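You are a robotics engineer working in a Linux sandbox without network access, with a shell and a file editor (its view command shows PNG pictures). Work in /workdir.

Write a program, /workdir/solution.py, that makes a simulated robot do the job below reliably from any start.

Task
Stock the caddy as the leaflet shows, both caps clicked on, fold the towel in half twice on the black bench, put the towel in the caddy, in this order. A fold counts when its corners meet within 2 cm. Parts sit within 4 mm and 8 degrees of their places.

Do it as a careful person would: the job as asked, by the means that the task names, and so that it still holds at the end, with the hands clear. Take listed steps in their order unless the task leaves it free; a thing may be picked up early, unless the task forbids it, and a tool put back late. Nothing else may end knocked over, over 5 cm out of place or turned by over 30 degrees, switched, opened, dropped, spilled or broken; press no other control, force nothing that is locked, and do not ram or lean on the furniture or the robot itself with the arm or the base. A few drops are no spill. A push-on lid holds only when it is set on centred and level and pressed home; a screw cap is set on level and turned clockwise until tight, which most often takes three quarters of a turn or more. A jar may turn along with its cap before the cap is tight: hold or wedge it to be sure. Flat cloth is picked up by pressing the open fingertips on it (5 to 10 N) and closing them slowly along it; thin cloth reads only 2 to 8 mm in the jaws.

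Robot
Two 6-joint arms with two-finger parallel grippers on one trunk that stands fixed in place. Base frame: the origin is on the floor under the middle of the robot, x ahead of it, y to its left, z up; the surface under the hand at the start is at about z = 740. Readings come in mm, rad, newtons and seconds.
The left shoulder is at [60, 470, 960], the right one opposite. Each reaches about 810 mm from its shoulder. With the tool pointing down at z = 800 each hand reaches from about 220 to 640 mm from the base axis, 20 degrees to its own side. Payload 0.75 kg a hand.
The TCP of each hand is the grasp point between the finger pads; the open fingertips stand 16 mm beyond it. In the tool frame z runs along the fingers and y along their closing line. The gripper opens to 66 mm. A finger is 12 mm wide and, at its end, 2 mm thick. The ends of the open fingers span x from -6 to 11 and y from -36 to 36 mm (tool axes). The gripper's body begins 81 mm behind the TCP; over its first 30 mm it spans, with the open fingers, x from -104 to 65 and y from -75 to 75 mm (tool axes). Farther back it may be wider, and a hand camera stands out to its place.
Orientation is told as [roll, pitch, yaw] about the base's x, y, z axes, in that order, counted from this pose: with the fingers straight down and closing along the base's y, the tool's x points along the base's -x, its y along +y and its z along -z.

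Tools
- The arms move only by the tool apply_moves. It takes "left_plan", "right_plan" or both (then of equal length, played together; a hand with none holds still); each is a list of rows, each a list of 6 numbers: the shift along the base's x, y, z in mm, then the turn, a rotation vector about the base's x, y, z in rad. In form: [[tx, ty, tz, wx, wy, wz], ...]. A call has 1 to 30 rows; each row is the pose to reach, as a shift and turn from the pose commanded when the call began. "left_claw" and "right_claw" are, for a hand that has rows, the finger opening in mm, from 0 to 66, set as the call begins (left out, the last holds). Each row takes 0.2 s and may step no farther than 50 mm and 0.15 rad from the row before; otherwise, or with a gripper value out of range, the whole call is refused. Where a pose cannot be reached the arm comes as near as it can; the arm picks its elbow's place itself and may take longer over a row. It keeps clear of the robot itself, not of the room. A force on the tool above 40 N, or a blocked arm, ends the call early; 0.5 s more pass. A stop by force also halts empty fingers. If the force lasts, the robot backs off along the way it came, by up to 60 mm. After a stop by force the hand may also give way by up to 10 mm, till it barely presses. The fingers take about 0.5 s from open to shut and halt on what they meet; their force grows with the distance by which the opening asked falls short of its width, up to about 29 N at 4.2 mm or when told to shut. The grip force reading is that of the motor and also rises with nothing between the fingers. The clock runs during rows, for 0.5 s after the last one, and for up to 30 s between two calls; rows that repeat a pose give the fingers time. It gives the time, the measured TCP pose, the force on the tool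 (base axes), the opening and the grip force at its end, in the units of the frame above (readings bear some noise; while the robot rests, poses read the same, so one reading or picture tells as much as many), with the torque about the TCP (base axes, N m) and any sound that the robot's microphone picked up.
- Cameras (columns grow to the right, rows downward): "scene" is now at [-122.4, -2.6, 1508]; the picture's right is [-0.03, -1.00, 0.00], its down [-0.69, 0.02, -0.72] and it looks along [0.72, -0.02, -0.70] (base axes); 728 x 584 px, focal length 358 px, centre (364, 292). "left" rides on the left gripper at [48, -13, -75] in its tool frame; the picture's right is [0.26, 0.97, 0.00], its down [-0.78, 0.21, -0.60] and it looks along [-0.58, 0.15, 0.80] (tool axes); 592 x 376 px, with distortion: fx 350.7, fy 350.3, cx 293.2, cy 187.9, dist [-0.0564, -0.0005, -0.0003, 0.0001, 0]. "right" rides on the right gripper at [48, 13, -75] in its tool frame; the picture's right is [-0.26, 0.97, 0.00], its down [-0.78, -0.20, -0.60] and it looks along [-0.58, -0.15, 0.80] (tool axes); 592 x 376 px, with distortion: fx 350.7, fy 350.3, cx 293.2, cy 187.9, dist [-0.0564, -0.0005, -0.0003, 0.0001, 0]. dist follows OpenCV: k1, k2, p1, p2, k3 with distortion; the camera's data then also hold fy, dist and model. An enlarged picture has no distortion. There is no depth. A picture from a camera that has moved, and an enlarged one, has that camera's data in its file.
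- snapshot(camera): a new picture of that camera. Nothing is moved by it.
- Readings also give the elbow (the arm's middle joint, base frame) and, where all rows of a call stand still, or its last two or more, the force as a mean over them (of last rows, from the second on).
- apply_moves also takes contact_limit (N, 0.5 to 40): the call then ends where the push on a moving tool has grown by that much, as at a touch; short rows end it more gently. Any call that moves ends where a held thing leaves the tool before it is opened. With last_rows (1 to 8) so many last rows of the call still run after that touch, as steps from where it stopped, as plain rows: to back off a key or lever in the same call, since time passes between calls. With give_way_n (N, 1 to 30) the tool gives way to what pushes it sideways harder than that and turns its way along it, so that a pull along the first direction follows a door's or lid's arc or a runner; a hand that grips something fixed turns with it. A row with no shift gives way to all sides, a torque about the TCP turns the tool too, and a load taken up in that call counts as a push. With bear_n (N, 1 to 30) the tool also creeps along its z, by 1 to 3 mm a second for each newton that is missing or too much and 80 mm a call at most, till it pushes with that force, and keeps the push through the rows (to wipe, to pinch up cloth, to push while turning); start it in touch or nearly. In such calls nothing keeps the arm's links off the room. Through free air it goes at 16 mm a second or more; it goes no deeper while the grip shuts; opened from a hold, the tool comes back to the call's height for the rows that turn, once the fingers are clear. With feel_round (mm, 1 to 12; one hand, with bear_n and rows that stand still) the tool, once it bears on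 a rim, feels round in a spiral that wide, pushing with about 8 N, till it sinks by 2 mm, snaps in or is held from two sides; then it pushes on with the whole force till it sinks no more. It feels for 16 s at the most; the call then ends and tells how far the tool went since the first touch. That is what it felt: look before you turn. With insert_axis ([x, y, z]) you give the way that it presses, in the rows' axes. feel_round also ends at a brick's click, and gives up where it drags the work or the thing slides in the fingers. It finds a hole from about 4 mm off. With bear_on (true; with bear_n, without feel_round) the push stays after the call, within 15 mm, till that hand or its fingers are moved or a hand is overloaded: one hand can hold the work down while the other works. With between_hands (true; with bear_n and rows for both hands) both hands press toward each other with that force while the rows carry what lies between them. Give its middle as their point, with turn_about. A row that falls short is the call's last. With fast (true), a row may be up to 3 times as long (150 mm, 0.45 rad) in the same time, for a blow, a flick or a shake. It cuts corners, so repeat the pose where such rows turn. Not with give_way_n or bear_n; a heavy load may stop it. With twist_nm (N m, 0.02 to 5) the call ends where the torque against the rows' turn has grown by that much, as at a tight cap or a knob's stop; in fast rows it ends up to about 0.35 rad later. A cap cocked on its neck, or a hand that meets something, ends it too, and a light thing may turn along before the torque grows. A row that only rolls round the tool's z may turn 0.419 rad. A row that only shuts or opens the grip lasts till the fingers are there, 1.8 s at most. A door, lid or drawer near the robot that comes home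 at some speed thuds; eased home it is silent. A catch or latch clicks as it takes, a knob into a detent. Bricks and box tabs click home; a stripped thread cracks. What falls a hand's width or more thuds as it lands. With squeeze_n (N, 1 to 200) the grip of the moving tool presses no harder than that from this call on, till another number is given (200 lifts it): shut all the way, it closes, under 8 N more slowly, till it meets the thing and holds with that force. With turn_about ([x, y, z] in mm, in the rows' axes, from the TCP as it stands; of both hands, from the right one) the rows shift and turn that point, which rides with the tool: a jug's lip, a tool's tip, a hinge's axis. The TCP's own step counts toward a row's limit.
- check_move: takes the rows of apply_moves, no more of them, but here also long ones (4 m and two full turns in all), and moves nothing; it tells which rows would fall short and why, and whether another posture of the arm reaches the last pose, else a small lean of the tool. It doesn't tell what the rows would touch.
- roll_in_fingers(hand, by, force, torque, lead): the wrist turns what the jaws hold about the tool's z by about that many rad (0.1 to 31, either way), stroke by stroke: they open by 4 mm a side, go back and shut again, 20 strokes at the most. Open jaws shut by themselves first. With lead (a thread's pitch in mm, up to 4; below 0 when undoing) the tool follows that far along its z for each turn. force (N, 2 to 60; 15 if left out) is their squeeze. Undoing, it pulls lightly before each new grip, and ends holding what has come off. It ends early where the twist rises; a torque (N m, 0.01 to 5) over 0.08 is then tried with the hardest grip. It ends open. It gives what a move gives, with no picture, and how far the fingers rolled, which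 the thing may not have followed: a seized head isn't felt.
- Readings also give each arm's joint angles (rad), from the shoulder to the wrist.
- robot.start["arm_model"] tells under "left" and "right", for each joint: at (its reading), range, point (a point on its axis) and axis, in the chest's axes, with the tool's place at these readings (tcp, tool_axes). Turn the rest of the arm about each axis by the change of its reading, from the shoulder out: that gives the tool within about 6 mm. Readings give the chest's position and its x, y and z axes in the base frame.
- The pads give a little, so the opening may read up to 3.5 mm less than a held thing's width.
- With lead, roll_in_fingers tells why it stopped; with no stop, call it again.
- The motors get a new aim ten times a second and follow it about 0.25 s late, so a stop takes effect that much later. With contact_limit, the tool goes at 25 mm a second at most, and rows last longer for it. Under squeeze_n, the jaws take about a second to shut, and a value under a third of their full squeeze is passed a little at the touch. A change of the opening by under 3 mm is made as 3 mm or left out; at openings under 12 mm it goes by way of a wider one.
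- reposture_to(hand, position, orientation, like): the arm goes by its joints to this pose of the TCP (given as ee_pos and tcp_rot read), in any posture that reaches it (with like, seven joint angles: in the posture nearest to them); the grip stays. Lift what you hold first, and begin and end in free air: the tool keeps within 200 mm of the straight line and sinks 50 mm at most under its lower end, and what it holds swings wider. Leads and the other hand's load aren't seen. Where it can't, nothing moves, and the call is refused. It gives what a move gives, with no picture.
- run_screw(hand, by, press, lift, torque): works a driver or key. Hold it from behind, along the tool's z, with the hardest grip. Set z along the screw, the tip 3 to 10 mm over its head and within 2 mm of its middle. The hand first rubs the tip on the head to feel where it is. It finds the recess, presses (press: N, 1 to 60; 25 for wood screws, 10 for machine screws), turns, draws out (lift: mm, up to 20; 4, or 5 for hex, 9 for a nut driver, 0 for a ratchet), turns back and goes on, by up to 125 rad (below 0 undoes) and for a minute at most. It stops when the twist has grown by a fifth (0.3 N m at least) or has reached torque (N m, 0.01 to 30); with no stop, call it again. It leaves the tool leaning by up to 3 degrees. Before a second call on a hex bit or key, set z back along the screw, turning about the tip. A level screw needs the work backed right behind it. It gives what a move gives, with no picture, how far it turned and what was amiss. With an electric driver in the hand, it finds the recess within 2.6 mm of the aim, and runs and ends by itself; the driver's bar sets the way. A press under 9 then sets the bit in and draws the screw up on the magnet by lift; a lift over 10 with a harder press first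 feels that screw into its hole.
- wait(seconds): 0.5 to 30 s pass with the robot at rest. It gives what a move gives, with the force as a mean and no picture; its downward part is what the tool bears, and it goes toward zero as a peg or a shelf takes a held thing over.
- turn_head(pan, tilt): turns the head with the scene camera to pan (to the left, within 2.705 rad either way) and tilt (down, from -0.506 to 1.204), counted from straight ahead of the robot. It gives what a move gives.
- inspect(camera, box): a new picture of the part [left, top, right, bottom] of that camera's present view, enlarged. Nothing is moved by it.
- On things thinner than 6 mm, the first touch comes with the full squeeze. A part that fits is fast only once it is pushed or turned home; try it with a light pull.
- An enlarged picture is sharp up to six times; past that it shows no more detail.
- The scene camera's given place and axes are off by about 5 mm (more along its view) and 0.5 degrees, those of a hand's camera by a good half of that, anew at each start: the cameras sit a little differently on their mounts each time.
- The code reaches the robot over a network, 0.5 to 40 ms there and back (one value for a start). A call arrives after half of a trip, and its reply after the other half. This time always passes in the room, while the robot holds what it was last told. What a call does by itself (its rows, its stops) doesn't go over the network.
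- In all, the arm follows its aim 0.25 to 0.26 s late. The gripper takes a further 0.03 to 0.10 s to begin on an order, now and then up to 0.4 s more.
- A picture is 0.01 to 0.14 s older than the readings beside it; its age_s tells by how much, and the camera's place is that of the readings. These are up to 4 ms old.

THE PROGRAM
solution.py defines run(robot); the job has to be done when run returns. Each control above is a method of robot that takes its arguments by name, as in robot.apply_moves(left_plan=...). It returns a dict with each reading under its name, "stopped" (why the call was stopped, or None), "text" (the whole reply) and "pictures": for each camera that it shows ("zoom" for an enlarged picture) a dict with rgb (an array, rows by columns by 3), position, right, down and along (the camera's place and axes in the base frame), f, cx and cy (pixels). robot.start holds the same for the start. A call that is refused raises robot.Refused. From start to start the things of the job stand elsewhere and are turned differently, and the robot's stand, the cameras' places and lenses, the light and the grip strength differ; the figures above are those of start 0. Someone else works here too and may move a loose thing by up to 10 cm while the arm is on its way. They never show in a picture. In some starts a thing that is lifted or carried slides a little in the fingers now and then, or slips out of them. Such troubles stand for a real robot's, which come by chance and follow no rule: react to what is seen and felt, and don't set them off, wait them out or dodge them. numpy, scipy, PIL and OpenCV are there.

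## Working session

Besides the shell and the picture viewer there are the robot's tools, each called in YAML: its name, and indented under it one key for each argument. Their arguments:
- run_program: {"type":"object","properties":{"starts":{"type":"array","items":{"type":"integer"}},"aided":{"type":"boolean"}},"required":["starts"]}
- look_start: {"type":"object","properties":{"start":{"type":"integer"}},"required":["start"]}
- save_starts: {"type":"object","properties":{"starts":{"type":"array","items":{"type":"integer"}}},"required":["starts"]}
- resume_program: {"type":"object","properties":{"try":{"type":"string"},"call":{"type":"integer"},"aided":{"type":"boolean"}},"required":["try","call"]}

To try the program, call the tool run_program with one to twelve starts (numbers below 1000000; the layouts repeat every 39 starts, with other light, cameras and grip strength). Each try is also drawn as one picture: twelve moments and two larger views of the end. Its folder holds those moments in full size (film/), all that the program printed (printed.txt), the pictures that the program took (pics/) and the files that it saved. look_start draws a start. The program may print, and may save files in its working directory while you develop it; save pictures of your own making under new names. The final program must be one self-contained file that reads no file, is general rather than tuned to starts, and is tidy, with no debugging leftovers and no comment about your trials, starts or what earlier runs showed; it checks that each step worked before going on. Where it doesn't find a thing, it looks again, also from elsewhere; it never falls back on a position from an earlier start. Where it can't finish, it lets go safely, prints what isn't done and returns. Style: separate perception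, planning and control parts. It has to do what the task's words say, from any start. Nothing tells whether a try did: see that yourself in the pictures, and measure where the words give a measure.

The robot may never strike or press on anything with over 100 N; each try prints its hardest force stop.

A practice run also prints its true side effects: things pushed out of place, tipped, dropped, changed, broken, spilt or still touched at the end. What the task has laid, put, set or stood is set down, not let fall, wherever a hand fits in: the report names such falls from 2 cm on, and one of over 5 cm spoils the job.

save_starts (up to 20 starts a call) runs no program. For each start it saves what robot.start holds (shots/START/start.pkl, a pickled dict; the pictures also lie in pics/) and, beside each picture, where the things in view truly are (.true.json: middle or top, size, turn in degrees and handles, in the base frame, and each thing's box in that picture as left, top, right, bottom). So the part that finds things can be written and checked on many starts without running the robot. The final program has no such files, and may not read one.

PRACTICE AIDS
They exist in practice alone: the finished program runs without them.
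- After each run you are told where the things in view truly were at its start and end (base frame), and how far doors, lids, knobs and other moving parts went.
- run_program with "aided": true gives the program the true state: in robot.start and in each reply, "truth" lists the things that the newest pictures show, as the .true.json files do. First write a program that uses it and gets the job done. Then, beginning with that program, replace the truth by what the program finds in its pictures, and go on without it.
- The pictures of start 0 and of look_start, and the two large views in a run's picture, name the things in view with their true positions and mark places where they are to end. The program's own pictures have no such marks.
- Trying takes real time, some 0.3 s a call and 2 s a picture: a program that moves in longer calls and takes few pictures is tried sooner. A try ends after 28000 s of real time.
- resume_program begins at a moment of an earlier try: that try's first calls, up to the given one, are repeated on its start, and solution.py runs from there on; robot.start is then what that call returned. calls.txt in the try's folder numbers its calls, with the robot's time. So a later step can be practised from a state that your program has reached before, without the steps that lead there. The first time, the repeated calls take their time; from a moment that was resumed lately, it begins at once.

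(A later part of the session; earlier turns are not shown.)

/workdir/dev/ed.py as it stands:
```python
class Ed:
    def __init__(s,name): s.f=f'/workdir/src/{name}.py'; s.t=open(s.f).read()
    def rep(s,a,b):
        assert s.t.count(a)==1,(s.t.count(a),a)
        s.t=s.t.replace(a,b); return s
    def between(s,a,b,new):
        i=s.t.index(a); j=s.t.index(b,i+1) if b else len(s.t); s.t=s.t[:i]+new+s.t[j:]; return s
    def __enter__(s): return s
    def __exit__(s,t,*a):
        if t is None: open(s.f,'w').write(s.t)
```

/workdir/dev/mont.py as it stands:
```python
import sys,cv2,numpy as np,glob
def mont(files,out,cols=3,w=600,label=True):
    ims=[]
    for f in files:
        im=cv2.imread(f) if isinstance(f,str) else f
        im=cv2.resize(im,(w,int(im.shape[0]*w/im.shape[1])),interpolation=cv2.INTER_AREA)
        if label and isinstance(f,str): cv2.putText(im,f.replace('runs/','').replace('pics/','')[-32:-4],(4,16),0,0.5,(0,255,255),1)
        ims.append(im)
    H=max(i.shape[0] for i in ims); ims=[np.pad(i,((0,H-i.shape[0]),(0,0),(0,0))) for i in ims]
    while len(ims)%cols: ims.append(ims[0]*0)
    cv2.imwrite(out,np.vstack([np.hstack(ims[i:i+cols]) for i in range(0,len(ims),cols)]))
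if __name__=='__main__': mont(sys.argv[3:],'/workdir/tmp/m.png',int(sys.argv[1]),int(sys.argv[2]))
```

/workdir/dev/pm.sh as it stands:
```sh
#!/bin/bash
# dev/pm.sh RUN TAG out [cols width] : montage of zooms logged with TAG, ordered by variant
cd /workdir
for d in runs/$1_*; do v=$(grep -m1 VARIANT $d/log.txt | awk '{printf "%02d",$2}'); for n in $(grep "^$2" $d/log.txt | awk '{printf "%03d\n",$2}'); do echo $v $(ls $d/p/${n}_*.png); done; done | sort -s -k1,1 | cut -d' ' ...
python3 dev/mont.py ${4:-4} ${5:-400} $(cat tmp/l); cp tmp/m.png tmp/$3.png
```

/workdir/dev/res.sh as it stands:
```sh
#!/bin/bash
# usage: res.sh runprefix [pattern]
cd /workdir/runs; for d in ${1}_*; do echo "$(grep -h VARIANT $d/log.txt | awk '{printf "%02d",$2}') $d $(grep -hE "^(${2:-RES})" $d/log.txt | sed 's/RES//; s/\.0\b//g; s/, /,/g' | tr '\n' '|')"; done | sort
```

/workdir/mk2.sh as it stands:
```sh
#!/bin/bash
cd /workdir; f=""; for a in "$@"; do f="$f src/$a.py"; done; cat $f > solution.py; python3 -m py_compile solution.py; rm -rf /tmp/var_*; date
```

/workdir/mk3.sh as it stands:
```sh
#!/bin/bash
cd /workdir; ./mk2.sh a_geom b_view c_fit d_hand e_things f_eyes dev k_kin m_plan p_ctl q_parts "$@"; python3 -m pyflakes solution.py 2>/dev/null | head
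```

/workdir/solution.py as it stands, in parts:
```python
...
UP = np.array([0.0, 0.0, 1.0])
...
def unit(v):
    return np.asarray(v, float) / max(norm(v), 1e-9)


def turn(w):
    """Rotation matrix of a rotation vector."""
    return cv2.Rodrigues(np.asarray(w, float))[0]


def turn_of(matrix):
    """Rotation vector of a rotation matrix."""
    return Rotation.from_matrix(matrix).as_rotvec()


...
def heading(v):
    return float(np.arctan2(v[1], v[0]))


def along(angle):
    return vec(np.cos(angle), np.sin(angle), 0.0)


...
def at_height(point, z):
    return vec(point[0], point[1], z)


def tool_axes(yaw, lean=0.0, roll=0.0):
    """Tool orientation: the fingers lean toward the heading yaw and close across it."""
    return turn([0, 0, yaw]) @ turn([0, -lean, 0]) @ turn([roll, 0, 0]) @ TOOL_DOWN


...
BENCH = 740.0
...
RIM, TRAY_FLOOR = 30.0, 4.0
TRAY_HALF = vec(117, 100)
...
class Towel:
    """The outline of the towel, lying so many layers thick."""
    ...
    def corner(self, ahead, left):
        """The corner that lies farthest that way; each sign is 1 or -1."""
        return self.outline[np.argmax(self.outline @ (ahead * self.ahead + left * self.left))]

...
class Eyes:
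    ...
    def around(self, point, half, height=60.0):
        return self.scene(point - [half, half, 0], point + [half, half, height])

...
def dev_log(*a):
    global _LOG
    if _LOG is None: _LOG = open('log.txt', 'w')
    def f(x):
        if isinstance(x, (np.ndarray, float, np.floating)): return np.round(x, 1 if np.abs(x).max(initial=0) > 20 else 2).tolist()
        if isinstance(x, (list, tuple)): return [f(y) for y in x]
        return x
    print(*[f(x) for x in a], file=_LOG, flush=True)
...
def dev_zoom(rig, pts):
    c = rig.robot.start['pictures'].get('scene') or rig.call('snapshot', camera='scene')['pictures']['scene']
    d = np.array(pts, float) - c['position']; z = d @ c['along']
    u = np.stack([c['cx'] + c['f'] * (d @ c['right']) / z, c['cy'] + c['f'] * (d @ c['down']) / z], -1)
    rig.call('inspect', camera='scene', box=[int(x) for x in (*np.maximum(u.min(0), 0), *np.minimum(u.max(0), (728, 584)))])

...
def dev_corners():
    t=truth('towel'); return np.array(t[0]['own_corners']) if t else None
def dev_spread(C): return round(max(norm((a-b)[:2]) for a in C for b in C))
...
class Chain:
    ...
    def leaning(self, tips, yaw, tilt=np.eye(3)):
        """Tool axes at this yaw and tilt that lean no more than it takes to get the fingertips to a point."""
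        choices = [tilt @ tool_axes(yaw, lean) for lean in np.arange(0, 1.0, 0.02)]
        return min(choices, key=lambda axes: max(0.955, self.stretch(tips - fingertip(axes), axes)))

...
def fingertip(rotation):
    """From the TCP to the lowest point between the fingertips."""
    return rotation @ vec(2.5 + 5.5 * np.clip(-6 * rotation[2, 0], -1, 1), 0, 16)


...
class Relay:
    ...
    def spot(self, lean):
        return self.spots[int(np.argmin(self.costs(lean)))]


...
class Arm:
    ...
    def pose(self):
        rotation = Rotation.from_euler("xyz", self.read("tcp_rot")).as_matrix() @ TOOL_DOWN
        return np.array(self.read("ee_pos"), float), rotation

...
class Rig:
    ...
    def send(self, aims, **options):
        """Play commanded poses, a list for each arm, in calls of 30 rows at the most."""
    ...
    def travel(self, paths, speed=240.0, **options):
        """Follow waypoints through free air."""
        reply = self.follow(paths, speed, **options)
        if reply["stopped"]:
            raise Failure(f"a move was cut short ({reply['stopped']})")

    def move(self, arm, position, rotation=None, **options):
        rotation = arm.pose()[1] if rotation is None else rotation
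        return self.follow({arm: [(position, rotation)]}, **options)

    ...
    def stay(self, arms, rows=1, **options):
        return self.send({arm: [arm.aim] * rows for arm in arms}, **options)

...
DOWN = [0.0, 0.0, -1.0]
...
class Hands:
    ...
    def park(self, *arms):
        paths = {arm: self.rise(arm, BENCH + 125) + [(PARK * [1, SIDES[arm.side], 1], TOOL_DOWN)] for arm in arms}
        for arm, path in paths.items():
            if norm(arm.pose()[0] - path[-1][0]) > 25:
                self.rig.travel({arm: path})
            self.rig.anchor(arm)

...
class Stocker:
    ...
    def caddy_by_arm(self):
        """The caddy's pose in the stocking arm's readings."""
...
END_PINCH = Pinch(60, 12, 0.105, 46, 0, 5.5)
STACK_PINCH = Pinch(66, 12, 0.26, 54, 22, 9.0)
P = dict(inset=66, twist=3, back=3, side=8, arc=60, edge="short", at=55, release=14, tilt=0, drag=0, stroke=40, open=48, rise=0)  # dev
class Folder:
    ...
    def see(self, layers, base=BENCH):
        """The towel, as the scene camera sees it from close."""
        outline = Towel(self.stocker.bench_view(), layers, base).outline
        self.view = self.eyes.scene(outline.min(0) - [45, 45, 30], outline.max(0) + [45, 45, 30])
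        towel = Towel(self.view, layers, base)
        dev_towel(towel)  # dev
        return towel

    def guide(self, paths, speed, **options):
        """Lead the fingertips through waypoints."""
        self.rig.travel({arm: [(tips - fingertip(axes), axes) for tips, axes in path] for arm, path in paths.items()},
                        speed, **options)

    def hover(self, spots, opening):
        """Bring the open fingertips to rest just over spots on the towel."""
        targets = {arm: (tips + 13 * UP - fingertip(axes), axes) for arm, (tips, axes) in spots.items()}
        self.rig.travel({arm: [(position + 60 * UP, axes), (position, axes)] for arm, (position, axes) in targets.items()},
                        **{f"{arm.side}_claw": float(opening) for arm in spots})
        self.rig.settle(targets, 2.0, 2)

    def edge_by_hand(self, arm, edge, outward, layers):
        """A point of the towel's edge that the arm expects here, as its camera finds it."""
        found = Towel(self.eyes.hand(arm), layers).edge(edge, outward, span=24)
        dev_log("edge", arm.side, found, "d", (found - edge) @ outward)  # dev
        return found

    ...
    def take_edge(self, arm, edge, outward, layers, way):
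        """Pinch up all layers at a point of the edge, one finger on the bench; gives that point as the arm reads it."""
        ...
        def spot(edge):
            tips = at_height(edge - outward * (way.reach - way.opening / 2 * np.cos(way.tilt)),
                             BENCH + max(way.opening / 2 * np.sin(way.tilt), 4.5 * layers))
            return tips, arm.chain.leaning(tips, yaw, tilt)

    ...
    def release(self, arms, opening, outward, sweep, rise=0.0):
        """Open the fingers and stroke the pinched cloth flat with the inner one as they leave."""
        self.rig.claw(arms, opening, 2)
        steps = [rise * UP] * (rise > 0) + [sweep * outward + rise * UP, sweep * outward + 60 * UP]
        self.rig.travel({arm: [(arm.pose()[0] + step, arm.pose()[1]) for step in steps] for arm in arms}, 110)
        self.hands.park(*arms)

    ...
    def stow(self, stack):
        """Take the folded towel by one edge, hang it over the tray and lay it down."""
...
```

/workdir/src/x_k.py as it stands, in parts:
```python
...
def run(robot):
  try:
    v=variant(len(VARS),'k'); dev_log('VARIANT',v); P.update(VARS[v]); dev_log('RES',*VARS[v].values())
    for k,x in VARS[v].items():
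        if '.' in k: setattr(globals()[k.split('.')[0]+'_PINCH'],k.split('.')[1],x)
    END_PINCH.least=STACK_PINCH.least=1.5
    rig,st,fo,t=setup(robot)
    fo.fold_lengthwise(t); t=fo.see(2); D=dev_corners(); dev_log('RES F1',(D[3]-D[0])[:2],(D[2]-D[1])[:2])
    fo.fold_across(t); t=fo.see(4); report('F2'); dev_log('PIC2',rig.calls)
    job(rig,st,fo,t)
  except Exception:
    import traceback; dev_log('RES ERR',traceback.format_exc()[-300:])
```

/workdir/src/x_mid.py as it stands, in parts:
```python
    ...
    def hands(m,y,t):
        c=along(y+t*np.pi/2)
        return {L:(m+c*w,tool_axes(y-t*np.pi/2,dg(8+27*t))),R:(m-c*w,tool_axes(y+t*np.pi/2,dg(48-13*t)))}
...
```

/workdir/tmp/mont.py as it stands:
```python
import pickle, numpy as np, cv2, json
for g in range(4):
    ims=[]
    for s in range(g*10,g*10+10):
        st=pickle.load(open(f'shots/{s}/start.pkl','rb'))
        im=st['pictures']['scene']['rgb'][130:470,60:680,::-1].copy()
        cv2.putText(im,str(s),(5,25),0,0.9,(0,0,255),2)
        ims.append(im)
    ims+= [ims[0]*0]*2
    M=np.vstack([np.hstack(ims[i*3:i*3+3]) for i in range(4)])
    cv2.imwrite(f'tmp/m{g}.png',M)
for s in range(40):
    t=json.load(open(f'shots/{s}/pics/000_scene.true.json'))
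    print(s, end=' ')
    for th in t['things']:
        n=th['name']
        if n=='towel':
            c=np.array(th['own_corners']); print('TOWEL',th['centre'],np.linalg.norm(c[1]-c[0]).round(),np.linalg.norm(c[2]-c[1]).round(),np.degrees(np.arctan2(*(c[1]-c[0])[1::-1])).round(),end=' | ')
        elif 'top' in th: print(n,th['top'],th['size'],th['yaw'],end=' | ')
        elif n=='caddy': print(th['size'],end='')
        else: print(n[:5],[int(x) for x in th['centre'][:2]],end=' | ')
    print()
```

```bash
cd /workdir && python3 - <<'E'
import sys; sys.path.insert(0,'dev')
from ed import Ed
with Ed('r_cloth') as e:
    e.rep('stroke=40, open=48, rise=0)','stroke=15, open=40, rise=0, pin=0, high=65, end=30, pn=6)')
    e.between('    def fold_across','    def stow','''    def pin(self, arm, spot, outward):
        """Hold the towel down with both fingertips, the hand leaning out of the other one's way."""
        tips = at_height(arm.offset(spot), spot[2])
        axes = turn(0.6 * np.cross(UP, outward)) @ tool_axes(heading(-outward))
        self.hover({arm: (tips, axes)}, 66)
        self.guide({arm: [(tips, axes)]}, 60)
        self.rig.stay([arm], 4, bear_n=5, insert_axis=DOWN, bear_on=True)

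    def fold_across(self, strip):
        """Carry the strip's left end over onto its right end."""
        arm, way = self.rig.left, END_PINCH
        left = unit(strip.corner(1, 1) - strip.corner(1, -1))
        ahead = np.cross(left, UP)
        moving, lying = (strip.edge(strip.corner(1, side) - P["inset"] * ahead, side * left) for side in (1, -1))
        yaw = heading(ahead) + np.radians(P["twist"])
        tips = at_height(arm.offset(lying) + 20 * left, strip.top)
        landing = arm.chain.leaning(at_height(tips + 45 * left, BENCH + 30), yaw)
        self.hover({arm: (tips, arm.chain.leaning(tips, heading(ahead)))}, way.opening)
        goal = self.edge_by_hand(arm, arm.offset(lying), -left, 2)
        over = at_height(arm.offset(moving), BENCH + 90)
        self.guide({arm: [(tips + 70 * UP, arm.chain.leaning(tips + 70 * UP, heading(ahead))), (over, tool_axes(heading(ahead)))]}, 240)
        if P["pin"]:
            self.pin(self.rig.right, lying + 16 * left, -left)
        self.take_edge(arm, arm.offset(moving), left, 2, way)

        def moved():
            if P["pin"]: dev_zoom(self.rig, [lying + [90, 90, 0], lying - [90, 90, 0]]); dev_log("RES b", dev_corners()[1][:2]); return np.zeros(3)  # dev
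            now = Towel(self.eyes.around(lying, 110, 10), 2).edge(lying + 30 * ahead, -left, 20) - lying - 30 * ahead
            dev_log("RES mv", now @ left, dev_corners()[1][:2])  # dev
            return now

        position, axes = arm.pose()
        start, end = position + fingertip(axes), at_height(goal + moved() + (way.reach + P["back"]) * left + P["side"] * ahead, BENCH + 30)
        swing = turn_of(landing @ axes.T)
        path = [(at_height(start + share * (end - start),
                           np.interp(share, [0, 0.15, 0.5, 0.88, 1], [start[2], 750 + P["arc"], 750 + P["arc"], end[2] + P.get("late", 4), end[2]])),
                 turn(share * swing) @ axes) for share in np.linspace(0.05, 1, 20)]
        if P["pin"]:
            self.guide({arm: path}, 100)
            dev_zoom(self.rig, [lying + [120, 250, 0], lying - [120, 120, -150]]); dev_log("PICL", self.rig.calls)  # dev
            position, axes = self.rig.right.pose()
            self.rig.travel({self.rig.right: [(position + 15 * UP, axes), (position + 60 * UP - 80 * left, axes)]}, 150)
            moved()
        else:
            self.guide({arm: path[:-2]}, 100)
            for _ in range(2):
                end = at_height(goal + moved() + (way.reach + P["back"]) * left + P["side"] * ahead, BENCH + 30)
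                self.guide({arm: [(end, landing)]}, 60)
            dev_log("PICL", self.rig.calls - 1)  # dev
        dev_log("land", arm.pose()[0] + fingertip(landing) - end)  # dev
        self.release([arm], 44, -left, 30)
        self.hands.park(self.rig.right)

    def swivel(self, stack, angle):
        """Press on the folded towel and turn it where it lies."""
        arm, pressing = self.rig.left, {"bear_n": P["pn"], "insert_axis": DOWN}
        tips = at_height(arm.offset(stack.middle), stack.top)
        axes = tool_axes(arm.chain.outward(tips) - angle / 2)
        self.hover({arm: (tips, axes)}, 60)
        self.guide({arm: [(tips, axes)]}, 60)
        self.rig.stay([arm], 5, **pressing)
        for _ in range(2):
            position, axes = arm.aim
            self.rig.send({arm: [(position, turn(share * angle / 2 * UP) @ axes) for share in np.linspace(0, 1, 17)[1:]]}, **pressing)
        self.rig.move(arm, arm.pose()[0] + 40 * UP)
        self.hands.park(arm)

''')
    e.between('    def stow',None,'''    def stow(self, stack):
        """Take the folded towel by its closed end and draw it over the rim into the tray."""
        arm, way, tray = self.stocker.arm, STACK_PINCH, self.stocker.caddy_by_arm()
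        outward, drawn = -stack.left, -tray.axes[:, 1]
        edge = stack.edge((stack.corner(1, -1) + stack.corner(-1, -1)) / 2 + (P["at"] - 75) * stack.ahead, outward)
        self.take_edge(arm, arm.offset(edge), outward, 4, way)
        position, axes = arm.pose()
        start = position + fingertip(axes)
        laying = turn(np.radians(P["tilt"]) * np.cross(UP, drawn)) @ tool_axes(heading(tray.axes[:, 0]))
        last = TRAY_HALF[1] - P["end"]
        path = [(at_height(start + 40 * outward, BENCH + 45), axes)] + [
            (at_height(tray.origin + far * drawn + (P["at"] - 75) * tray.axes[:, 0], BENCH + height), laying)
            for far, height in ((-170, P["high"]), (-30, P["high"]), (last - 20, 36), (last, TRAY_FLOOR + P["release"]))]
        self.guide({arm: path[:3]}, 110)
        dev_zoom(self.rig, [tray.origin + [150, 300, 0], tray.origin - [150, 130, -150]]); dev_log("PICH", self.rig.calls)  # dev
        self.guide({arm: path[3:]}, 80)
        self.release([arm], P["open"], drawn, P["stroke"], P["rise"])
''')
E
cat > src/x_j.py <<'E'
def rep2(tag,out):
    H=dev_corners(); R=np.array([np.cross(UP,out),out,UP]); R[0]*=-1
    dev_log('RES',tag,dev_spread(H),((H-H[1])@R.T)[[0,2,3],:2].round())
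def job(rig,st,fo,t):
    fo.swivel(t,np.pi); t=fo.see(4); rep2('TW',-along(np.pi/2)); dev_log('PICW',rig.calls)
    fo.stow(t); t=fo.see(4,744); rep2('T',-along(np.pi/2)); dev_log('PIC3',rig.calls)
E
cat > src/x_v.py <<'E'
F=[dict(pin=1,inset=72,back=3),dict(pin=0,inset=72,back=3),dict(pin=1,inset=80,back=0,late=20),dict(pin=0,inset=80,back=0,late=20)]
B=dict(at=75,release=26,side=5,twist=0)
S=[{},{'STACK.sweep':0},{'high':80},{'high':52},{'STACK.reach':44,'STACK.opening':56},{'STACK.reach':60,'STACK.force':16},{'tilt':15},{'end':15},{'end':40,'release':16},{'at':65},{'at':85},{'STACK.tilt':0.1,'STACK.sweep':10}]
VARS=[{**B,**F[i%4],**s} for i,s in enumerate(S)]
E
sed -i "s/dev_log('RES',\*VARS\[v\].values())/dev_log('RES',*[x for k,x in VARS[v].items() if k not in B or B[k]!=x])/" src/x_k.py
./mk3.sh r_cloth x_v x_j x_k; rm -rf /tmp/var_k; grep -n TRAY_HALF solution.py | head -2
```

```text
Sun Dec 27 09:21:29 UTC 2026
480:TRAY_HALF = vec(117, 100)
1362:        if abs(x) < TRAY_HALF[0] and abs(y) < TRAY_HALF[1]:
```

run_program:
  starts: [23,62,101,140,179,218,257,296,335,374,413,452]
  aided: true

```text
start 23: the program ran to its end; ended at 164 s after 98 calls; force stops 0; side effects: none; picture: runs/033_start23/film.png
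truly, at the start (base frame, mm): round brush middle [291.0, 258.0, 768.0], turned -108.0 degrees; red tape roll middle [744.0, 230.0, 749.0], turned -55.0 degrees; blue tape roll middle [450.0, 245.0, 749.0], turned 56.0 degrees; waste bag roll middle [440.0, 438.0, 770.0], turned -33.0 degrees; peg cap middle [629.0, 247.0, 748.0], turned -99.0 degrees; peg cap middle [562.0, 209.0, 748.0], turned -4.0 degrees; towel middle [432.0, -39.0, 743.0], its own corners [[295.0, 180.0, 743.0], [267.0, -221.0, 743.0], [563.0, -251.0, 743.0], [590.0, 150.0, 743.0]], 100% lying open; black bench top [564.0, -30.0, 740.0], turned 0.0 degrees; caddy top [410.0, -375.0, 744.0], turned -90.0 degrees; caddy middle [448.0, -375.0, 790.0], turned -90.0 degrees
truly, at the end (base frame, mm): round brush middle [291.0, 258.0, 768.0], turned -108.0 degrees; red tape roll middle [744.0, 230.0, 749.0], turned -55.0 degrees; blue tape roll middle [405.0, 499.0, 749.0], turned 57.0 degrees; waste bag roll middle [435.0, 425.0, 770.0], turned -35.0 degrees; peg cap middle [629.0, 247.0, 748.0], turned -99.0 degrees; peg cap middle [479.0, 496.0, 748.0], turned -4.0 degrees; towel middle [414.0, -394.0, 759.0], its own corners [[347.0, -318.0, 765.0], [347.0, -298.0, 747.0], [339.0, -297.0, 753.0], [342.0, -304.0, 759.0]], 25% lying open; black bench top [564.0, -30.0, 740.0], turned 0.0 degrees; caddy top [410.0, -375.0, 744.0], turned -90.0 degrees; caddy middle [448.0, -375.0, 790.0], turned -90.0 degrees

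start 62: the program ran to its end; ended at 175 s after 105 calls; force stops 0; side effects: none; picture: runs/033_start62/film.png
truly, at the start (base frame, mm): round brush middle [291.0, 258.0, 768.0], turned -108.0 degrees; red tape roll middle [744.0, 230.0, 749.0], turned -55.0 degrees; blue tape roll middle [450.0, 245.0, 749.0], turned 56.0 degrees; waste bag roll middle [440.0, 438.0, 770.0], turned -33.0 degrees; peg cap middle [629.0, 247.0, 748.0], turned -99.0 degrees; peg cap middle [562.0, 209.0, 748.0], turned -4.0 degrees; towel middle [432.0, -39.0, 743.0], its own corners [[295.0, 180.0, 743.0], [267.0, -221.0, 743.0], [563.0, -251.0, 743.0], [590.0, 150.0, 743.0]], 100% lying open; black bench top [564.0, -30.0, 740.0], turned 0.0 degrees; caddy top [410.0, -375.0, 744.0], turned -90.0 degrees; caddy middle [448.0, -375.0, 790.0], turned -90.0 degrees; leaflet middle [750.0, -371.0, 873.0], turned -83.0 degrees
truly, at the end (base frame, mm): round brush middle [264.0, 245.0, 768.0], turned -84.0 degrees; red tape roll middle [744.0, 230.0, 749.0], turned -55.0 degrees; blue tape roll middle [399.0, 492.0, 749.0], turned 58.0 degrees; waste bag roll middle [436.0, 423.0, 770.0], turned -39.0 degrees; peg cap middle [629.0, 247.0, 748.0], turned -99.0 degrees; peg cap middle [470.0, 495.0, 748.0], turned -5.0 degrees; towel middle [415.0, -386.0, 758.0], its own corners [[333.0, -328.0, 763.0], [348.0, -286.0, 747.0], [335.0, -284.0, 752.0], [335.0, -306.0, 758.0]], 28% lying open; black bench top [564.0, -30.0, 740.0], turned 0.0 degrees; caddy top [410.0, -375.0, 744.0], turned -90.0 degrees; caddy middle [448.0, -375.0, 790.0], turned -90.0 degrees

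start 101: the program ran to its end; ended at 113 s after 67 calls; force stops 1, the hardest at 40 N; side effects: caddy towel is still touched; picture: runs/033_start101/film.png
truly, at the start (base frame, mm): round brush middle [291.0, 258.0, 768.0], turned -108.0 degrees; red tape roll middle [744.0, 230.0, 749.0], turned -55.0 degrees; blue tape roll middle [450.0, 245.0, 749.0], turned 56.0 degrees; waste bag roll middle [440.0, 438.0, 770.0], turned -33.0 degrees; peg cap middle [629.0, 247.0, 748.0], turned -99.0 degrees; peg cap middle [562.0, 209.0, 748.0], turned -4.0 degrees; towel middle [432.0, -39.0, 743.0], its own corners [[295.0, 180.0, 743.0], [267.0, -221.0, 743.0], [563.0, -251.0, 743.0], [590.0, 150.0, 743.0]], 100% lying open; black bench top [564.0, -30.0, 740.0], turned 0.0 degrees; caddy top [410.0, -375.0, 744.0], turned -90.0 degrees
truly, at the end (base frame, mm): round brush middle [286.0, 250.0, 768.0], turned -101.0 degrees; red tape roll middle [744.0, 230.0, 749.0], turned -55.0 degrees; blue tape roll middle [404.0, 493.0, 749.0], turned 58.0 degrees; waste bag roll middle [436.0, 423.0, 770.0], turned -37.0 degrees; peg cap middle [629.0, 247.0, 748.0], turned -99.0 degrees; peg cap middle [475.0, 495.0, 748.0], turned -2.0 degrees; towel middle [428.0, 41.0, 754.0], its own corners [[494.0, 3.0, 795.0], [486.0, -61.0, 743.0], [493.0, -69.0, 749.0], [499.0, -22.0, 792.0]], 28% lying open; caddy top [410.0, -375.0, 744.0], turned -90.0 degrees; caddy middle [448.0, -375.0, 790.0], turned -90.0 degrees

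start 140: the program ran to its end; ended at 115 s after 69 calls; force stops 1, the hardest at 40 N; side effects: caddy towel is still touched; picture: runs/033_start140/film.png
truly, at the start (base frame, mm): round brush middle [291.0, 258.0, 768.0], turned -108.0 degrees; red tape roll middle [744.0, 230.0, 749.0], turned -55.0 degrees; blue tape roll middle [450.0, 245.0, 749.0], turned 56.0 degrees; waste bag roll middle [440.0, 438.0, 770.0], turned -33.0 degrees; peg cap middle [629.0, 247.0, 748.0], turned -99.0 degrees; peg cap middle [562.0, 209.0, 748.0], turned -4.0 degrees; towel middle [432.0, -39.0, 743.0], its own corners [[295.0, 180.0, 743.0], [267.0, -221.0, 743.0], [563.0, -251.0, 743.0], [590.0, 150.0, 743.0]], 100% lying open; black bench top [564.0, -30.0, 740.0], turned 0.0 degrees; caddy top [410.0, -375.0, 744.0], turned -90.0 degrees; caddy middle [448.0, -375.0, 790.0], turned -90.0 degrees
truly, at the end (base frame, mm): round brush middle [291.0, 258.0, 768.0], turned -108.0 degrees; red tape roll middle [744.0, 230.0, 749.0], turned -55.0 degrees; blue tape roll middle [402.0, 498.0, 749.0], turned 57.0 degrees; waste bag roll middle [366.0, 443.0, 770.0], turned -33.0 degrees; peg cap middle [629.0, 247.0, 748.0], turned -99.0 degrees; peg cap middle [477.0, 495.0, 748.0], turned -4.0 degrees; towel middle [424.0, 55.0, 754.0], its own corners [[475.0, -13.0, 791.0], [489.0, -49.0, 743.0], [495.0, -58.0, 749.0], [482.0, -22.0, 789.0]], 28% lying open; caddy top [410.0, -375.0, 744.0], turned -90.0 degrees; caddy middle [448.0, -375.0, 790.0], turned -90.0 degrees

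start 179: the program ran to its end; ended at 162 s after 98 calls; force stops 0; side effects: none; picture: runs/033_start179/film.png
truly, at the start (base frame, mm): round brush middle [291.0, 258.0, 768.0], turned -108.0 degrees; red tape roll middle [744.0, 230.0, 749.0], turned -55.0 degrees; blue tape roll middle [450.0, 245.0, 749.0], turned 56.0 degrees; waste bag roll middle [440.0, 438.0, 770.0], turned -33.0 degrees; peg cap middle [629.0, 247.0, 748.0], turned -99.0 degrees; peg cap middle [562.0, 209.0, 748.0], turned -4.0 degrees; towel middle [432.0, -39.0, 743.0], its own corners [[295.0, 180.0, 743.0], [267.0, -221.0, 743.0], [563.0, -251.0, 743.0], [590.0, 150.0, 743.0]], 100% lying open; black bench top [564.0, -30.0, 740.0], turned 0.0 degrees; caddy top [410.0, -375.0, 744.0], turned -90.0 degrees; caddy middle [448.0, -375.0, 790.0], turned -90.0 degrees
truly, at the end (base frame, mm): round brush middle [291.0, 258.0, 768.0], turned -108.0 degrees; red tape roll middle [744.0, 230.0, 749.0], turned -55.0 degrees; blue tape roll middle [400.0, 498.0, 749.0], turned 56.0 degrees; waste bag roll middle [439.0, 421.0, 770.0], turned -38.0 degrees; peg cap middle [629.0, 247.0, 748.0], turned -99.0 degrees; peg cap middle [477.0, 496.0, 748.0], turned -4.0 degrees; towel middle [408.0, -384.0, 757.0], its own corners [[343.0, -304.0, 765.0], [346.0, -278.0, 747.0], [334.0, -286.0, 752.0], [338.0, -292.0, 760.0]], 27% lying open; black bench top [564.0, -30.0, 740.0], turned 0.0 degrees; caddy top [410.0, -375.0, 744.0], turned -90.0 degrees; caddy middle [448.0, -375.0, 790.0], turned -90.0 degrees

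start 218: the program ran to its end; ended at 107 s after 59 calls; force stops 1, the hardest at 40 N; side effects: caddy towel is still touched; picture: runs/033_start218/film.png
truly, at the start (base frame, mm): round brush middle [291.0, 258.0, 768.0], turned -108.0 degrees; red tape roll middle [744.0, 230.0, 749.0], turned -55.0 degrees; blue tape roll middle [450.0, 245.0, 749.0], turned 56.0 degrees; waste bag roll middle [440.0, 438.0, 770.0], turned -33.0 degrees; peg cap middle [629.0, 247.0, 748.0], turned -99.0 degrees; peg cap middle [562.0, 209.0, 748.0], turned -4.0 degrees; towel middle [432.0, -39.0, 743.0], its own corners [[295.0, 180.0, 743.0], [267.0, -221.0, 743.0], [563.0, -251.0, 743.0], [590.0, 150.0, 743.0]], 100% lying open; black bench top [564.0, -30.0, 740.0], turned 0.0 degrees; caddy top [410.0, -375.0, 744.0], turned -90.0 degrees; caddy middle [448.0, -375.0, 790.0], turned -90.0 degrees
truly, at the end (base frame, mm): round brush middle [289.0, 256.0, 768.0], turned -106.0 degrees; red tape roll middle [744.0, 230.0, 749.0], turned -55.0 degrees; blue tape roll middle [405.0, 497.0, 749.0], turned 58.0 degrees; waste bag roll middle [438.0, 422.0, 770.0], turned -34.0 degrees; peg cap middle [629.0, 247.0, 748.0], turned -99.0 degrees; towel middle [469.0, 27.0, 756.0], its own corners [[526.0, 44.0, 775.0], [527.0, -90.0, 743.0], [535.0, -101.0, 750.0], [539.0, -8.0, 812.0]], 30% lying open; caddy top [410.0, -375.0, 744.0], turned -90.0 degrees; caddy middle [448.0, -375.0, 790.0], turned -90.0 degrees; leaflet middle [750.0, -371.0, 873.0], turned -83.0 degrees

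start 257: the program ran to its end; ended at 125 s after 71 calls; force stops 1, the hardest at 40 N; side effects: caddy towel is still touched; picture: runs/033_start257/film.png
truly, at the start (base frame, mm): round brush middle [291.0, 258.0, 768.0], turned -108.0 degrees; red tape roll middle [744.0, 230.0, 749.0], turned -55.0 degrees; blue tape roll middle [450.0, 245.0, 749.0], turned 56.0 degrees; waste bag roll middle [440.0, 438.0, 770.0], turned -33.0 degrees; peg cap middle [629.0, 247.0, 748.0], turned -99.0 degrees; peg cap middle [562.0, 209.0, 748.0], turned -4.0 degrees; towel middle [432.0, -39.0, 743.0], its own corners [[295.0, 180.0, 743.0], [267.0, -221.0, 743.0], [563.0, -251.0, 743.0], [590.0, 150.0, 743.0]], 100% lying open; black bench top [564.0, -30.0, 740.0], turned 0.0 degrees; caddy top [410.0, -375.0, 744.0], turned -90.0 degrees; caddy middle [448.0, -375.0, 790.0], turned -90.0 degrees
truly, at the end (base frame, mm): round brush middle [290.0, 257.0, 768.0], turned -107.0 degrees; red tape roll middle [744.0, 230.0, 749.0], turned -55.0 degrees; blue tape roll middle [458.0, 196.0, 749.0], turned 57.0 degrees; waste bag roll middle [439.0, 421.0, 770.0], turned -34.0 degrees; peg cap middle [629.0, 247.0, 748.0], turned -99.0 degrees; peg cap middle [479.0, 494.0, 748.0], turned -4.0 degrees; towel middle [470.0, 31.0, 751.0], its own corners [[524.0, -40.0, 761.0], [528.0, -81.0, 743.0], [532.0, -94.0, 746.0], [536.0, -54.0, 757.0]], 30% lying open; caddy top [410.0, -375.0, 744.0], turned -90.0 degrees; caddy middle [448.0, -375.0, 790.0], turned -90.0 degrees; leaflet middle [750.0, -371.0, 873.0], turned -83.0 degrees

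start 296: the program ran to its end; ended at 167 s after 102 calls; force stops 0; side effects: none; picture: runs/033_start296/film.png
truly, at the start (base frame, mm): round brush middle [291.0, 258.0, 768.0], turned -108.0 degrees; red tape roll middle [744.0, 230.0, 749.0], turned -55.0 degrees; blue tape roll middle [450.0, 245.0, 749.0], turned 56.0 degrees; waste bag roll middle [440.0, 438.0, 770.0], turned -33.0 degrees; peg cap middle [629.0, 247.0, 748.0], turned -99.0 degrees; peg cap middle [562.0, 209.0, 748.0], turned -4.0 degrees; towel middle [432.0, -39.0, 743.0], its own corners [[295.0, 180.0, 743.0], [267.0, -221.0, 743.0], [563.0, -251.0, 743.0], [590.0, 150.0, 743.0]], 100% lying open; black bench top [564.0, -30.0, 740.0], turned 0.0 degrees; caddy top [410.0, -375.0, 744.0], turned -90.0 degrees; caddy middle [448.0, -375.0, 790.0], turned -90.0 degrees
truly, at the end (base frame, mm): round brush middle [291.0, 258.0, 768.0], turned -108.0 degrees; red tape roll middle [744.0, 230.0, 749.0], turned -55.0 degrees; blue tape roll middle [403.0, 498.0, 749.0], turned 58.0 degrees; waste bag roll middle [436.0, 423.0, 770.0], turned -36.0 degrees; peg cap middle [629.0, 247.0, 748.0], turned -99.0 degrees; peg cap middle [479.0, 495.0, 748.0], turned -2.0 degrees; towel middle [420.0, -388.0, 758.0], its own corners [[350.0, -312.0, 765.0], [357.0, -284.0, 747.0], [349.0, -286.0, 752.0], [347.0, -299.0, 759.0]], 27% lying open; black bench top [564.0, -30.0, 740.0], turned 0.0 degrees; caddy top [410.0, -375.0, 744.0], turned -90.0 degrees; caddy middle [447.0, -375.0, 790.0], turned -90.0 degrees

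start 335: the program ran to its end; ended at 161 s after 96 calls; force stops 0; side effects: none; picture: runs/033_start335/film.png
truly, at the start (base frame, mm): round brush middle [291.0, 258.0, 768.0], turned -108.0 degrees; red tape roll middle [744.0, 230.0, 749.0], turned -55.0 degrees; blue tape roll middle [450.0, 245.0, 749.0], turned 56.0 degrees; waste bag roll middle [440.0, 438.0, 770.0], turned -33.0 degrees; peg cap middle [629.0, 247.0, 748.0], turned -99.0 degrees; peg cap middle [562.0, 209.0, 748.0], turned -4.0 degrees; towel middle [432.0, -39.0, 743.0], its own corners [[295.0, 180.0, 743.0], [267.0, -221.0, 743.0], [563.0, -251.0, 743.0], [590.0, 150.0, 743.0]], 100% lying open; black bench top [564.0, -30.0, 740.0], turned 0.0 degrees; caddy top [410.0, -375.0, 744.0], turned -90.0 degrees; caddy middle [448.0, -375.0, 790.0], turned -90.0 degrees
truly, at the end (base frame, mm): round brush middle [291.0, 258.0, 768.0], turned -108.0 degrees; red tape roll middle [744.0, 230.0, 749.0], turned -55.0 degrees; blue tape roll middle [405.0, 493.0, 749.0], turned 56.0 degrees; waste bag roll middle [437.0, 423.0, 770.0], turned -37.0 degrees; peg cap middle [629.0, 247.0, 748.0], turned -99.0 degrees; peg cap middle [475.0, 496.0, 748.0], turned -8.0 degrees; towel middle [417.0, -386.0, 758.0], its own corners [[345.0, -305.0, 765.0], [363.0, -281.0, 747.0], [348.0, -285.0, 752.0], [345.0, -292.0, 759.0]], 28% lying open; black bench top [564.0, -30.0, 740.0], turned 0.0 degrees; caddy top [410.0, -375.0, 744.0], turned -90.0 degrees; caddy middle [448.0, -375.0, 790.0], turned -90.0 degrees

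start 374: the program ran to its end; ended at 128 s after 71 calls; force stops 1, the hardest at 40 N; side effects: caddy towel is still touched; picture: runs/033_start374/film.png
truly, at the start (base frame, mm): round brush middle [291.0, 258.0, 768.0], turned -108.0 degrees; red tape roll middle [744.0, 230.0, 749.0], turned -55.0 degrees; blue tape roll middle [450.0, 245.0, 749.0], turned 56.0 degrees; waste bag roll middle [440.0, 438.0, 770.0], turned -33.0 degrees; peg cap middle [629.0, 247.0, 748.0], turned -99.0 degrees; peg cap middle [562.0, 209.0, 748.0], turned -4.0 degrees; towel middle [432.0, -39.0, 743.0], its own corners [[295.0, 180.0, 743.0], [267.0, -221.0, 743.0], [563.0, -251.0, 743.0], [590.0, 150.0, 743.0]], 100% lying open; black bench top [564.0, -30.0, 740.0], turned 0.0 degrees; caddy top [410.0, -375.0, 744.0], turned -90.0 degrees; caddy middle [448.0, -375.0, 790.0], turned -90.0 degrees
truly, at the end (base frame, mm): round brush middle [291.0, 258.0, 768.0], turned -108.0 degrees; red tape roll middle [744.0, 230.0, 749.0], turned -55.0 degrees; blue tape roll middle [461.0, 193.0, 749.0], turned 63.0 degrees; waste bag roll middle [437.0, 422.0, 770.0], turned -37.0 degrees; peg cap middle [629.0, 247.0, 748.0], turned -99.0 degrees; peg cap middle [475.0, 497.0, 748.0], turned -4.0 degrees; towel middle [467.0, 45.0, 752.0], its own corners [[514.0, -26.0, 762.0], [513.0, -71.0, 743.0], [518.0, -85.0, 749.0], [521.0, -49.0, 758.0]], 31% lying open; black bench top [564.0, -30.0, 740.0], turned 0.0 degrees; caddy top [410.0, -375.0, 744.0], turned -90.0 degrees; caddy middle [448.0, -375.0, 790.0], turned -90.0 degrees; leaflet middle [750.0, -371.0, 873.0], turned -83.0 degrees

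start 413: the program ran to its end; ended at 70 s after 40 calls; force stops 0; side effects: caddy towel is still touched; picture: runs/033_start413/film.png
truly, at the start (base frame, mm): round brush middle [291.0, 258.0, 768.0], turned -108.0 degrees; red tape roll middle [744.0, 230.0, 749.0], turned -55.0 degrees; blue tape roll middle [450.0, 245.0, 749.0], turned 56.0 degrees; waste bag roll middle [440.0, 438.0, 770.0], turned -33.0 degrees; peg cap middle [629.0, 247.0, 748.0], turned -99.0 degrees; peg cap middle [562.0, 209.0, 748.0], turned -4.0 degrees; towel middle [432.0, -39.0, 743.0], its own corners [[295.0, 180.0, 743.0], [267.0, -221.0, 743.0], [563.0, -251.0, 743.0], [590.0, 150.0, 743.0]], 100% lying open; black bench top [564.0, -30.0, 740.0], turned 0.0 degrees; caddy top [410.0, -375.0, 744.0], turned -90.0 degrees; caddy middle [448.0, -375.0, 790.0], turned -90.0 degrees
truly, at the end (base frame, mm): round brush middle [277.0, 249.0, 768.0], turned -102.0 degrees; red tape roll middle [744.0, 230.0, 749.0], turned -55.0 degrees; blue tape roll middle [403.0, 494.0, 749.0], turned 57.0 degrees; waste bag roll middle [437.0, 421.0, 770.0], turned -35.0 degrees; peg cap middle [629.0, 247.0, 748.0], turned -99.0 degrees; peg cap middle [477.0, 495.0, 748.0], turned -4.0 degrees; towel middle [352.0, -421.0, 838.0], its own corners [[425.0, -273.0, 755.0], [306.0, -422.0, 908.0], [266.0, -483.0, 898.0], [433.0, -294.0, 752.0]], 27% lying open; black bench top [564.0, -30.0, 740.0], turned 0.0 degrees; caddy top [410.0, -375.0, 744.0], turned -90.0 degrees; caddy middle [448.0, -375.0, 790.0], turned -90.0 degrees

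start 452: the program ran to its end; ended at 113 s after 65 calls; force stops 1, the hardest at 40 N; side effects: caddy towel is still touched; picture: runs/033_start452/film.png
truly, at the start (base frame, mm): round brush middle [291.0, 258.0, 768.0], turned -108.0 degrees; red tape roll middle [744.0, 230.0, 749.0], turned -55.0 degrees; blue tape roll middle [450.0, 245.0, 749.0], turned 56.0 degrees; waste bag roll middle [440.0, 438.0, 770.0], turned -33.0 degrees; peg cap middle [629.0, 247.0, 748.0], turned -99.0 degrees; peg cap middle [562.0, 209.0, 748.0], turned -4.0 degrees; towel middle [432.0, -39.0, 743.0], its own corners [[295.0, 180.0, 743.0], [267.0, -221.0, 743.0], [563.0, -251.0, 743.0], [590.0, 150.0, 743.0]], 100% lying open; black bench top [564.0, -30.0, 740.0], turned 0.0 degrees; caddy top [410.0, -375.0, 744.0], turned -90.0 degrees; caddy middle [448.0, -375.0, 790.0], turned -90.0 degrees
truly, at the end (base frame, mm): round brush middle [287.0, 251.0, 768.0], turned -105.0 degrees; red tape roll middle [744.0, 230.0, 749.0], turned -55.0 degrees; blue tape roll middle [403.0, 495.0, 749.0], turned 57.0 degrees; waste bag roll middle [437.0, 423.0, 770.0], turned -37.0 degrees; peg cap middle [629.0, 247.0, 748.0], turned -99.0 degrees; towel middle [432.0, 44.0, 754.0], its own corners [[490.0, -13.0, 798.0], [490.0, -58.0, 743.0], [500.0, -68.0, 753.0], [495.0, -21.0, 799.0]], 29% lying open; black bench top [564.0, -30.0, 740.0], turned 0.0 degrees; caddy top [410.0, -375.0, 744.0], turned -90.0 degrees; caddy middle [448.0, -375.0, 790.0], turned -90.0 degrees
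```

```bash
cd /workdir; dev/res.sh 033 | sed 's/| op [0-9.]* [0-9.]*|/|/; s/033_start//'; dev/pm.sh 033 PIC2 m2; dev/pm.sh 033 PIC3 m3; dev/pm.sh 033 PICH mh
```

```text
00 452  1 72 3| F1 [9,-12] [11,-10]| op 7| b [490,-59]| b [490,-59]| ERR lution.py",line 1104,in travel|
01 296  0 72 3 0| F1 [7,-11] [7,-9]| op 6.3| mv 12.03 [480,-38]| mv 12.03 [480,-38]| mv 4.16 [479,-47]| F2 22 [[-3,11],[6,-9],[5,3]]| TW 23 [[5,14],[6,-9],[9,3]]| op 10.4| T 29 [[7,28],[8,2],[10,15]]|
02 257  1 80 0 20 80| F1 [19,-13] [4,-12]| op 6.7| b [504,-53]| b [540,-92]| ERR n travel|
03 335  0 80 0 20 52| F1 [8,-12] [10,-10]| op 6.8| mv 8.3 [489,-47]| mv 8.3 [489,-47]| mv 26.4 [488,-50]| F2 15 [[9,4],[11,-10],[13,-6]]| TW 16 [[14,5],[10,-11],[13,-6]]| op 10.2| T 30 [[18,24],[15,4],[18,11]]|
04 101  1 72 3 44 56| F1 [8,-10] [8,-8]| op 6.1| b [487,-63]| b [487,-63]| ERR lution.py",line 1104,in travel|
05 23  0 72 3 60 16| F1 [7,-12] [5,-10]| op 5.9| mv 10.03 [489,-43]| mv 10.01 [489,-43]| mv 2.97 [488,-52]| F2 22 [[-6,8],[6,-10],[0,-6]]| TW 21 [[1,12],[5,-9],[2,-4]]| op 11.2| T 22 [[-0,20],[8,-1],[5,6]]|
06 218  1 80 0 20 15| F1 [9,-13] [9,-11]| op 6| b [499,-60]| ERR  travel|
07 413  0 80 0 20 15| F1 [8,-21] [-40,-61]| ERR  * ahead,side * left) for side in (1,-1))|
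08 140  16 1 72 3 40| F1 [6,-11] [7,-9]| op 6.3| b [487,-50]| b [491,-54]| ERR lution.py",line 1104,in travel|
09 179  65 0 72 3| F1 [8,-13] [8,-11]| op 6.1| mv 8.49 [487,-46]| mv 8.44 [487,-47]| mv 2.56 [486,-55]| F2 22 [[-4,7],[9,-11],[2,-6]]| TW 22 [[2,10],[8,-11],[4,-5]]| op 11.9| T 26 [[3,26],[12,8],[8,14]]|
10 374  85 1 80 0 20| F1 [12,-12] [7,-12]| op 9.3| b [495,-49]| b [533,-88]| ERR lution.py",line 1104,in travel|
11 62  0 80 0 20 0.1 10| F1 [10,-12] [8,-11]| op 5.7| mv 10.07 [493,-63]| mv 10.09 [493,-63]| mv 16.23 [493,-75]| F2 27 [[3,17],[8,-10],[7,5]]| TW 30 [[12,19],[8,-11],[10,5]]| op 9.9| T 45 [[15,42],[13,-2],[13,20]]|
```

```bash
cd /workdir; for s in 452 218 257; do grep -B3 -A1 "stop" runs/033_start$s/log.txt | cut -c1-260; echo; done; tail -12 runs/033_start413/log.txt | cut -c1-200; python3 dev/mont.py 5 330 $(cat tmp/l) $(for s in 296 335 23 179 62; do n=$(grep PIC3 runs/033_start$s/log.txt | awk '{printf "%03d",$2}'); echo runs/033_start$s/p/${n}_zoom.png; done) $(for s in 296 335 23 179 62; do n=$(grep PIC2 runs/033_start$s/log.txt | awk '{printf "%03d",$2}'); echo runs/033_start$s/p/${n}_zoom.png; done) runs/033_start413/film/09* runs/033_start413/film/10* runs/033_start452/film/11* runs/033_start218/film/11* runs/033_start257/film/10*
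```

```text
land [-1.78, 15.45, 0.23]
 # 63 111.0 apply L [430.5, 11.6, 787.6] F [-9.6, 11.1, 1.6] op 44.0 {'left_claw': 44.0} 
 # 64 111.7 apply L [430.6, 11.5, 787.6] F [-8.1, 10.9, 2.0] op 44.0  ['left hand out of reach, approached as far as the arm can: row 1 (row 1: the arm would meet the other arm; short by 12.0 mm and 0.0 rad)']
 # 65 113.3 apply L [420.5, 30.7, 794.8] F [-6.7, 9.9, 0.5] op 44.0  ['stopped in row 5 (left hand): the force on the tool passed its limit at 40 N (the readings are from after the stop); the commanded pose is now the measured one']
RES ERR lution.py", line 1104, in travel
    raise Failure(f"a move was cut short ({reply['stopped']})")
<run_path>.Failure: a move was cut short (stopped in row 5 (left hand): the force on the tool passed its limit at 40 N (the readings are from after the stop); the commanded pose is now the measured one)


RES op 6.0
 # 57 103.0 repos L [426.3, 293.6, 781.3] F [-3.2, 1.9, -0.9] op 6.0 {'hand': 'left'} 
RES b [499.0, -60.0]
 # 59 107.4 apply L [464.3, 27.2, 796.5] F [11.5, -14.8, -3.4] op 6.0  ['left hand out of reach, approached as far as the arm can: row 18 (row 18: the arm would meet the other arm; short by 7.0 mm and 0.0 rad)', 'stopped in row 18 (left hand): the force on the
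RES ERR  travel
    raise Failure(f"a move was cut short ({reply['stopped']})")
<run_path>.Failure: a move was cut short (stopped in row 18 (left hand): the force on the tool passed its limit at 40 N (the readings are from after the stop) (hand on the other arm); the commanded pose is now the measured one)


land [35.9, 36.9, 17.2]
 # 69 122.5 apply L [466.3, 28.2, 803.3] F [4.5, 10.5, 11.4] op 44.5 {'left_claw': 44.0} 
 # 70 123.3 apply L [466.3, 28.2, 803.3] F [3.6, 11.2, 11.8] op 44.5  ['left hand out of reach, approached as far as the arm can: row 1 (row 1: the arm would meet the other arm; short by 12.0 mm and 0.017 rad)']
 # 71 124.8 apply L [445.0, 47.5, 813.7] F [-10.8, 12.6, 2.0] op 44.5  ['stopped in row 5 (left hand): the force on the tool passed its limit at 40 N (the readings are from after the stop) (hand on the other arm); the commanded pose is now the measured one']
RES ERR n travel
    raise Failure(f"a move was cut short ({reply['stopped']})")
<run_path>.Failure: a move was cut short (stopped in row 5 (left hand): the force on the tool passed its limit at 40 N (the readings are from after the stop) (hand on the other arm); the commanded pose is now the measured one)


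 # 35 58.6 apply L [336.1, 303.4, 821.3] F [0.5, -0.8, -5.7] op 24.0 R [338.4, -58.3, 825.3] F [2.4, 8.3, -4.2] op 23.7  
 # 36 63.8 apply L [334.4, 480.0, 1038.7] F [-5.7, -1.2, -3.8] op 24.0  
 # 37 64.6 repos L [352.7, 475.3, 1056.5] F [-5.9, 1.1, -4.4] op 24.0 {'hand': 'left'} 
 # 38 69.9 apply R [339.6, -479.8, 1029.6] F [-5.9, 0.7, -4.0] op 23.7  
towel [436.1, -538.0, 752.0] 575.6 179.0 0.37 corners [306.3, -293.4] [580.2, -765.8] [617.2, -772.0] [421.7, -274.4] true [[425.0, -273.0, 755.0], [306.0, -422.0, 908.0], [266.0, -483.0, 898.0], [433
RES F1 [8.0, -21.0] [-40.0, -61.0]
RES ERR  * ahead, side * left) for side in (1, -1))
                     ~~~~~~~~~~^^^^^^^^^^^^^^^^^^^^^^^^^^^^^^^^^^^^^^^^^^^^^^^^^^^^^^^^^
  File "solution.py", line 604, in edge
    raise Failure("the towel's edge is not where it should be")
<run_path>.Failure: the towel's edge is not where it should be
```

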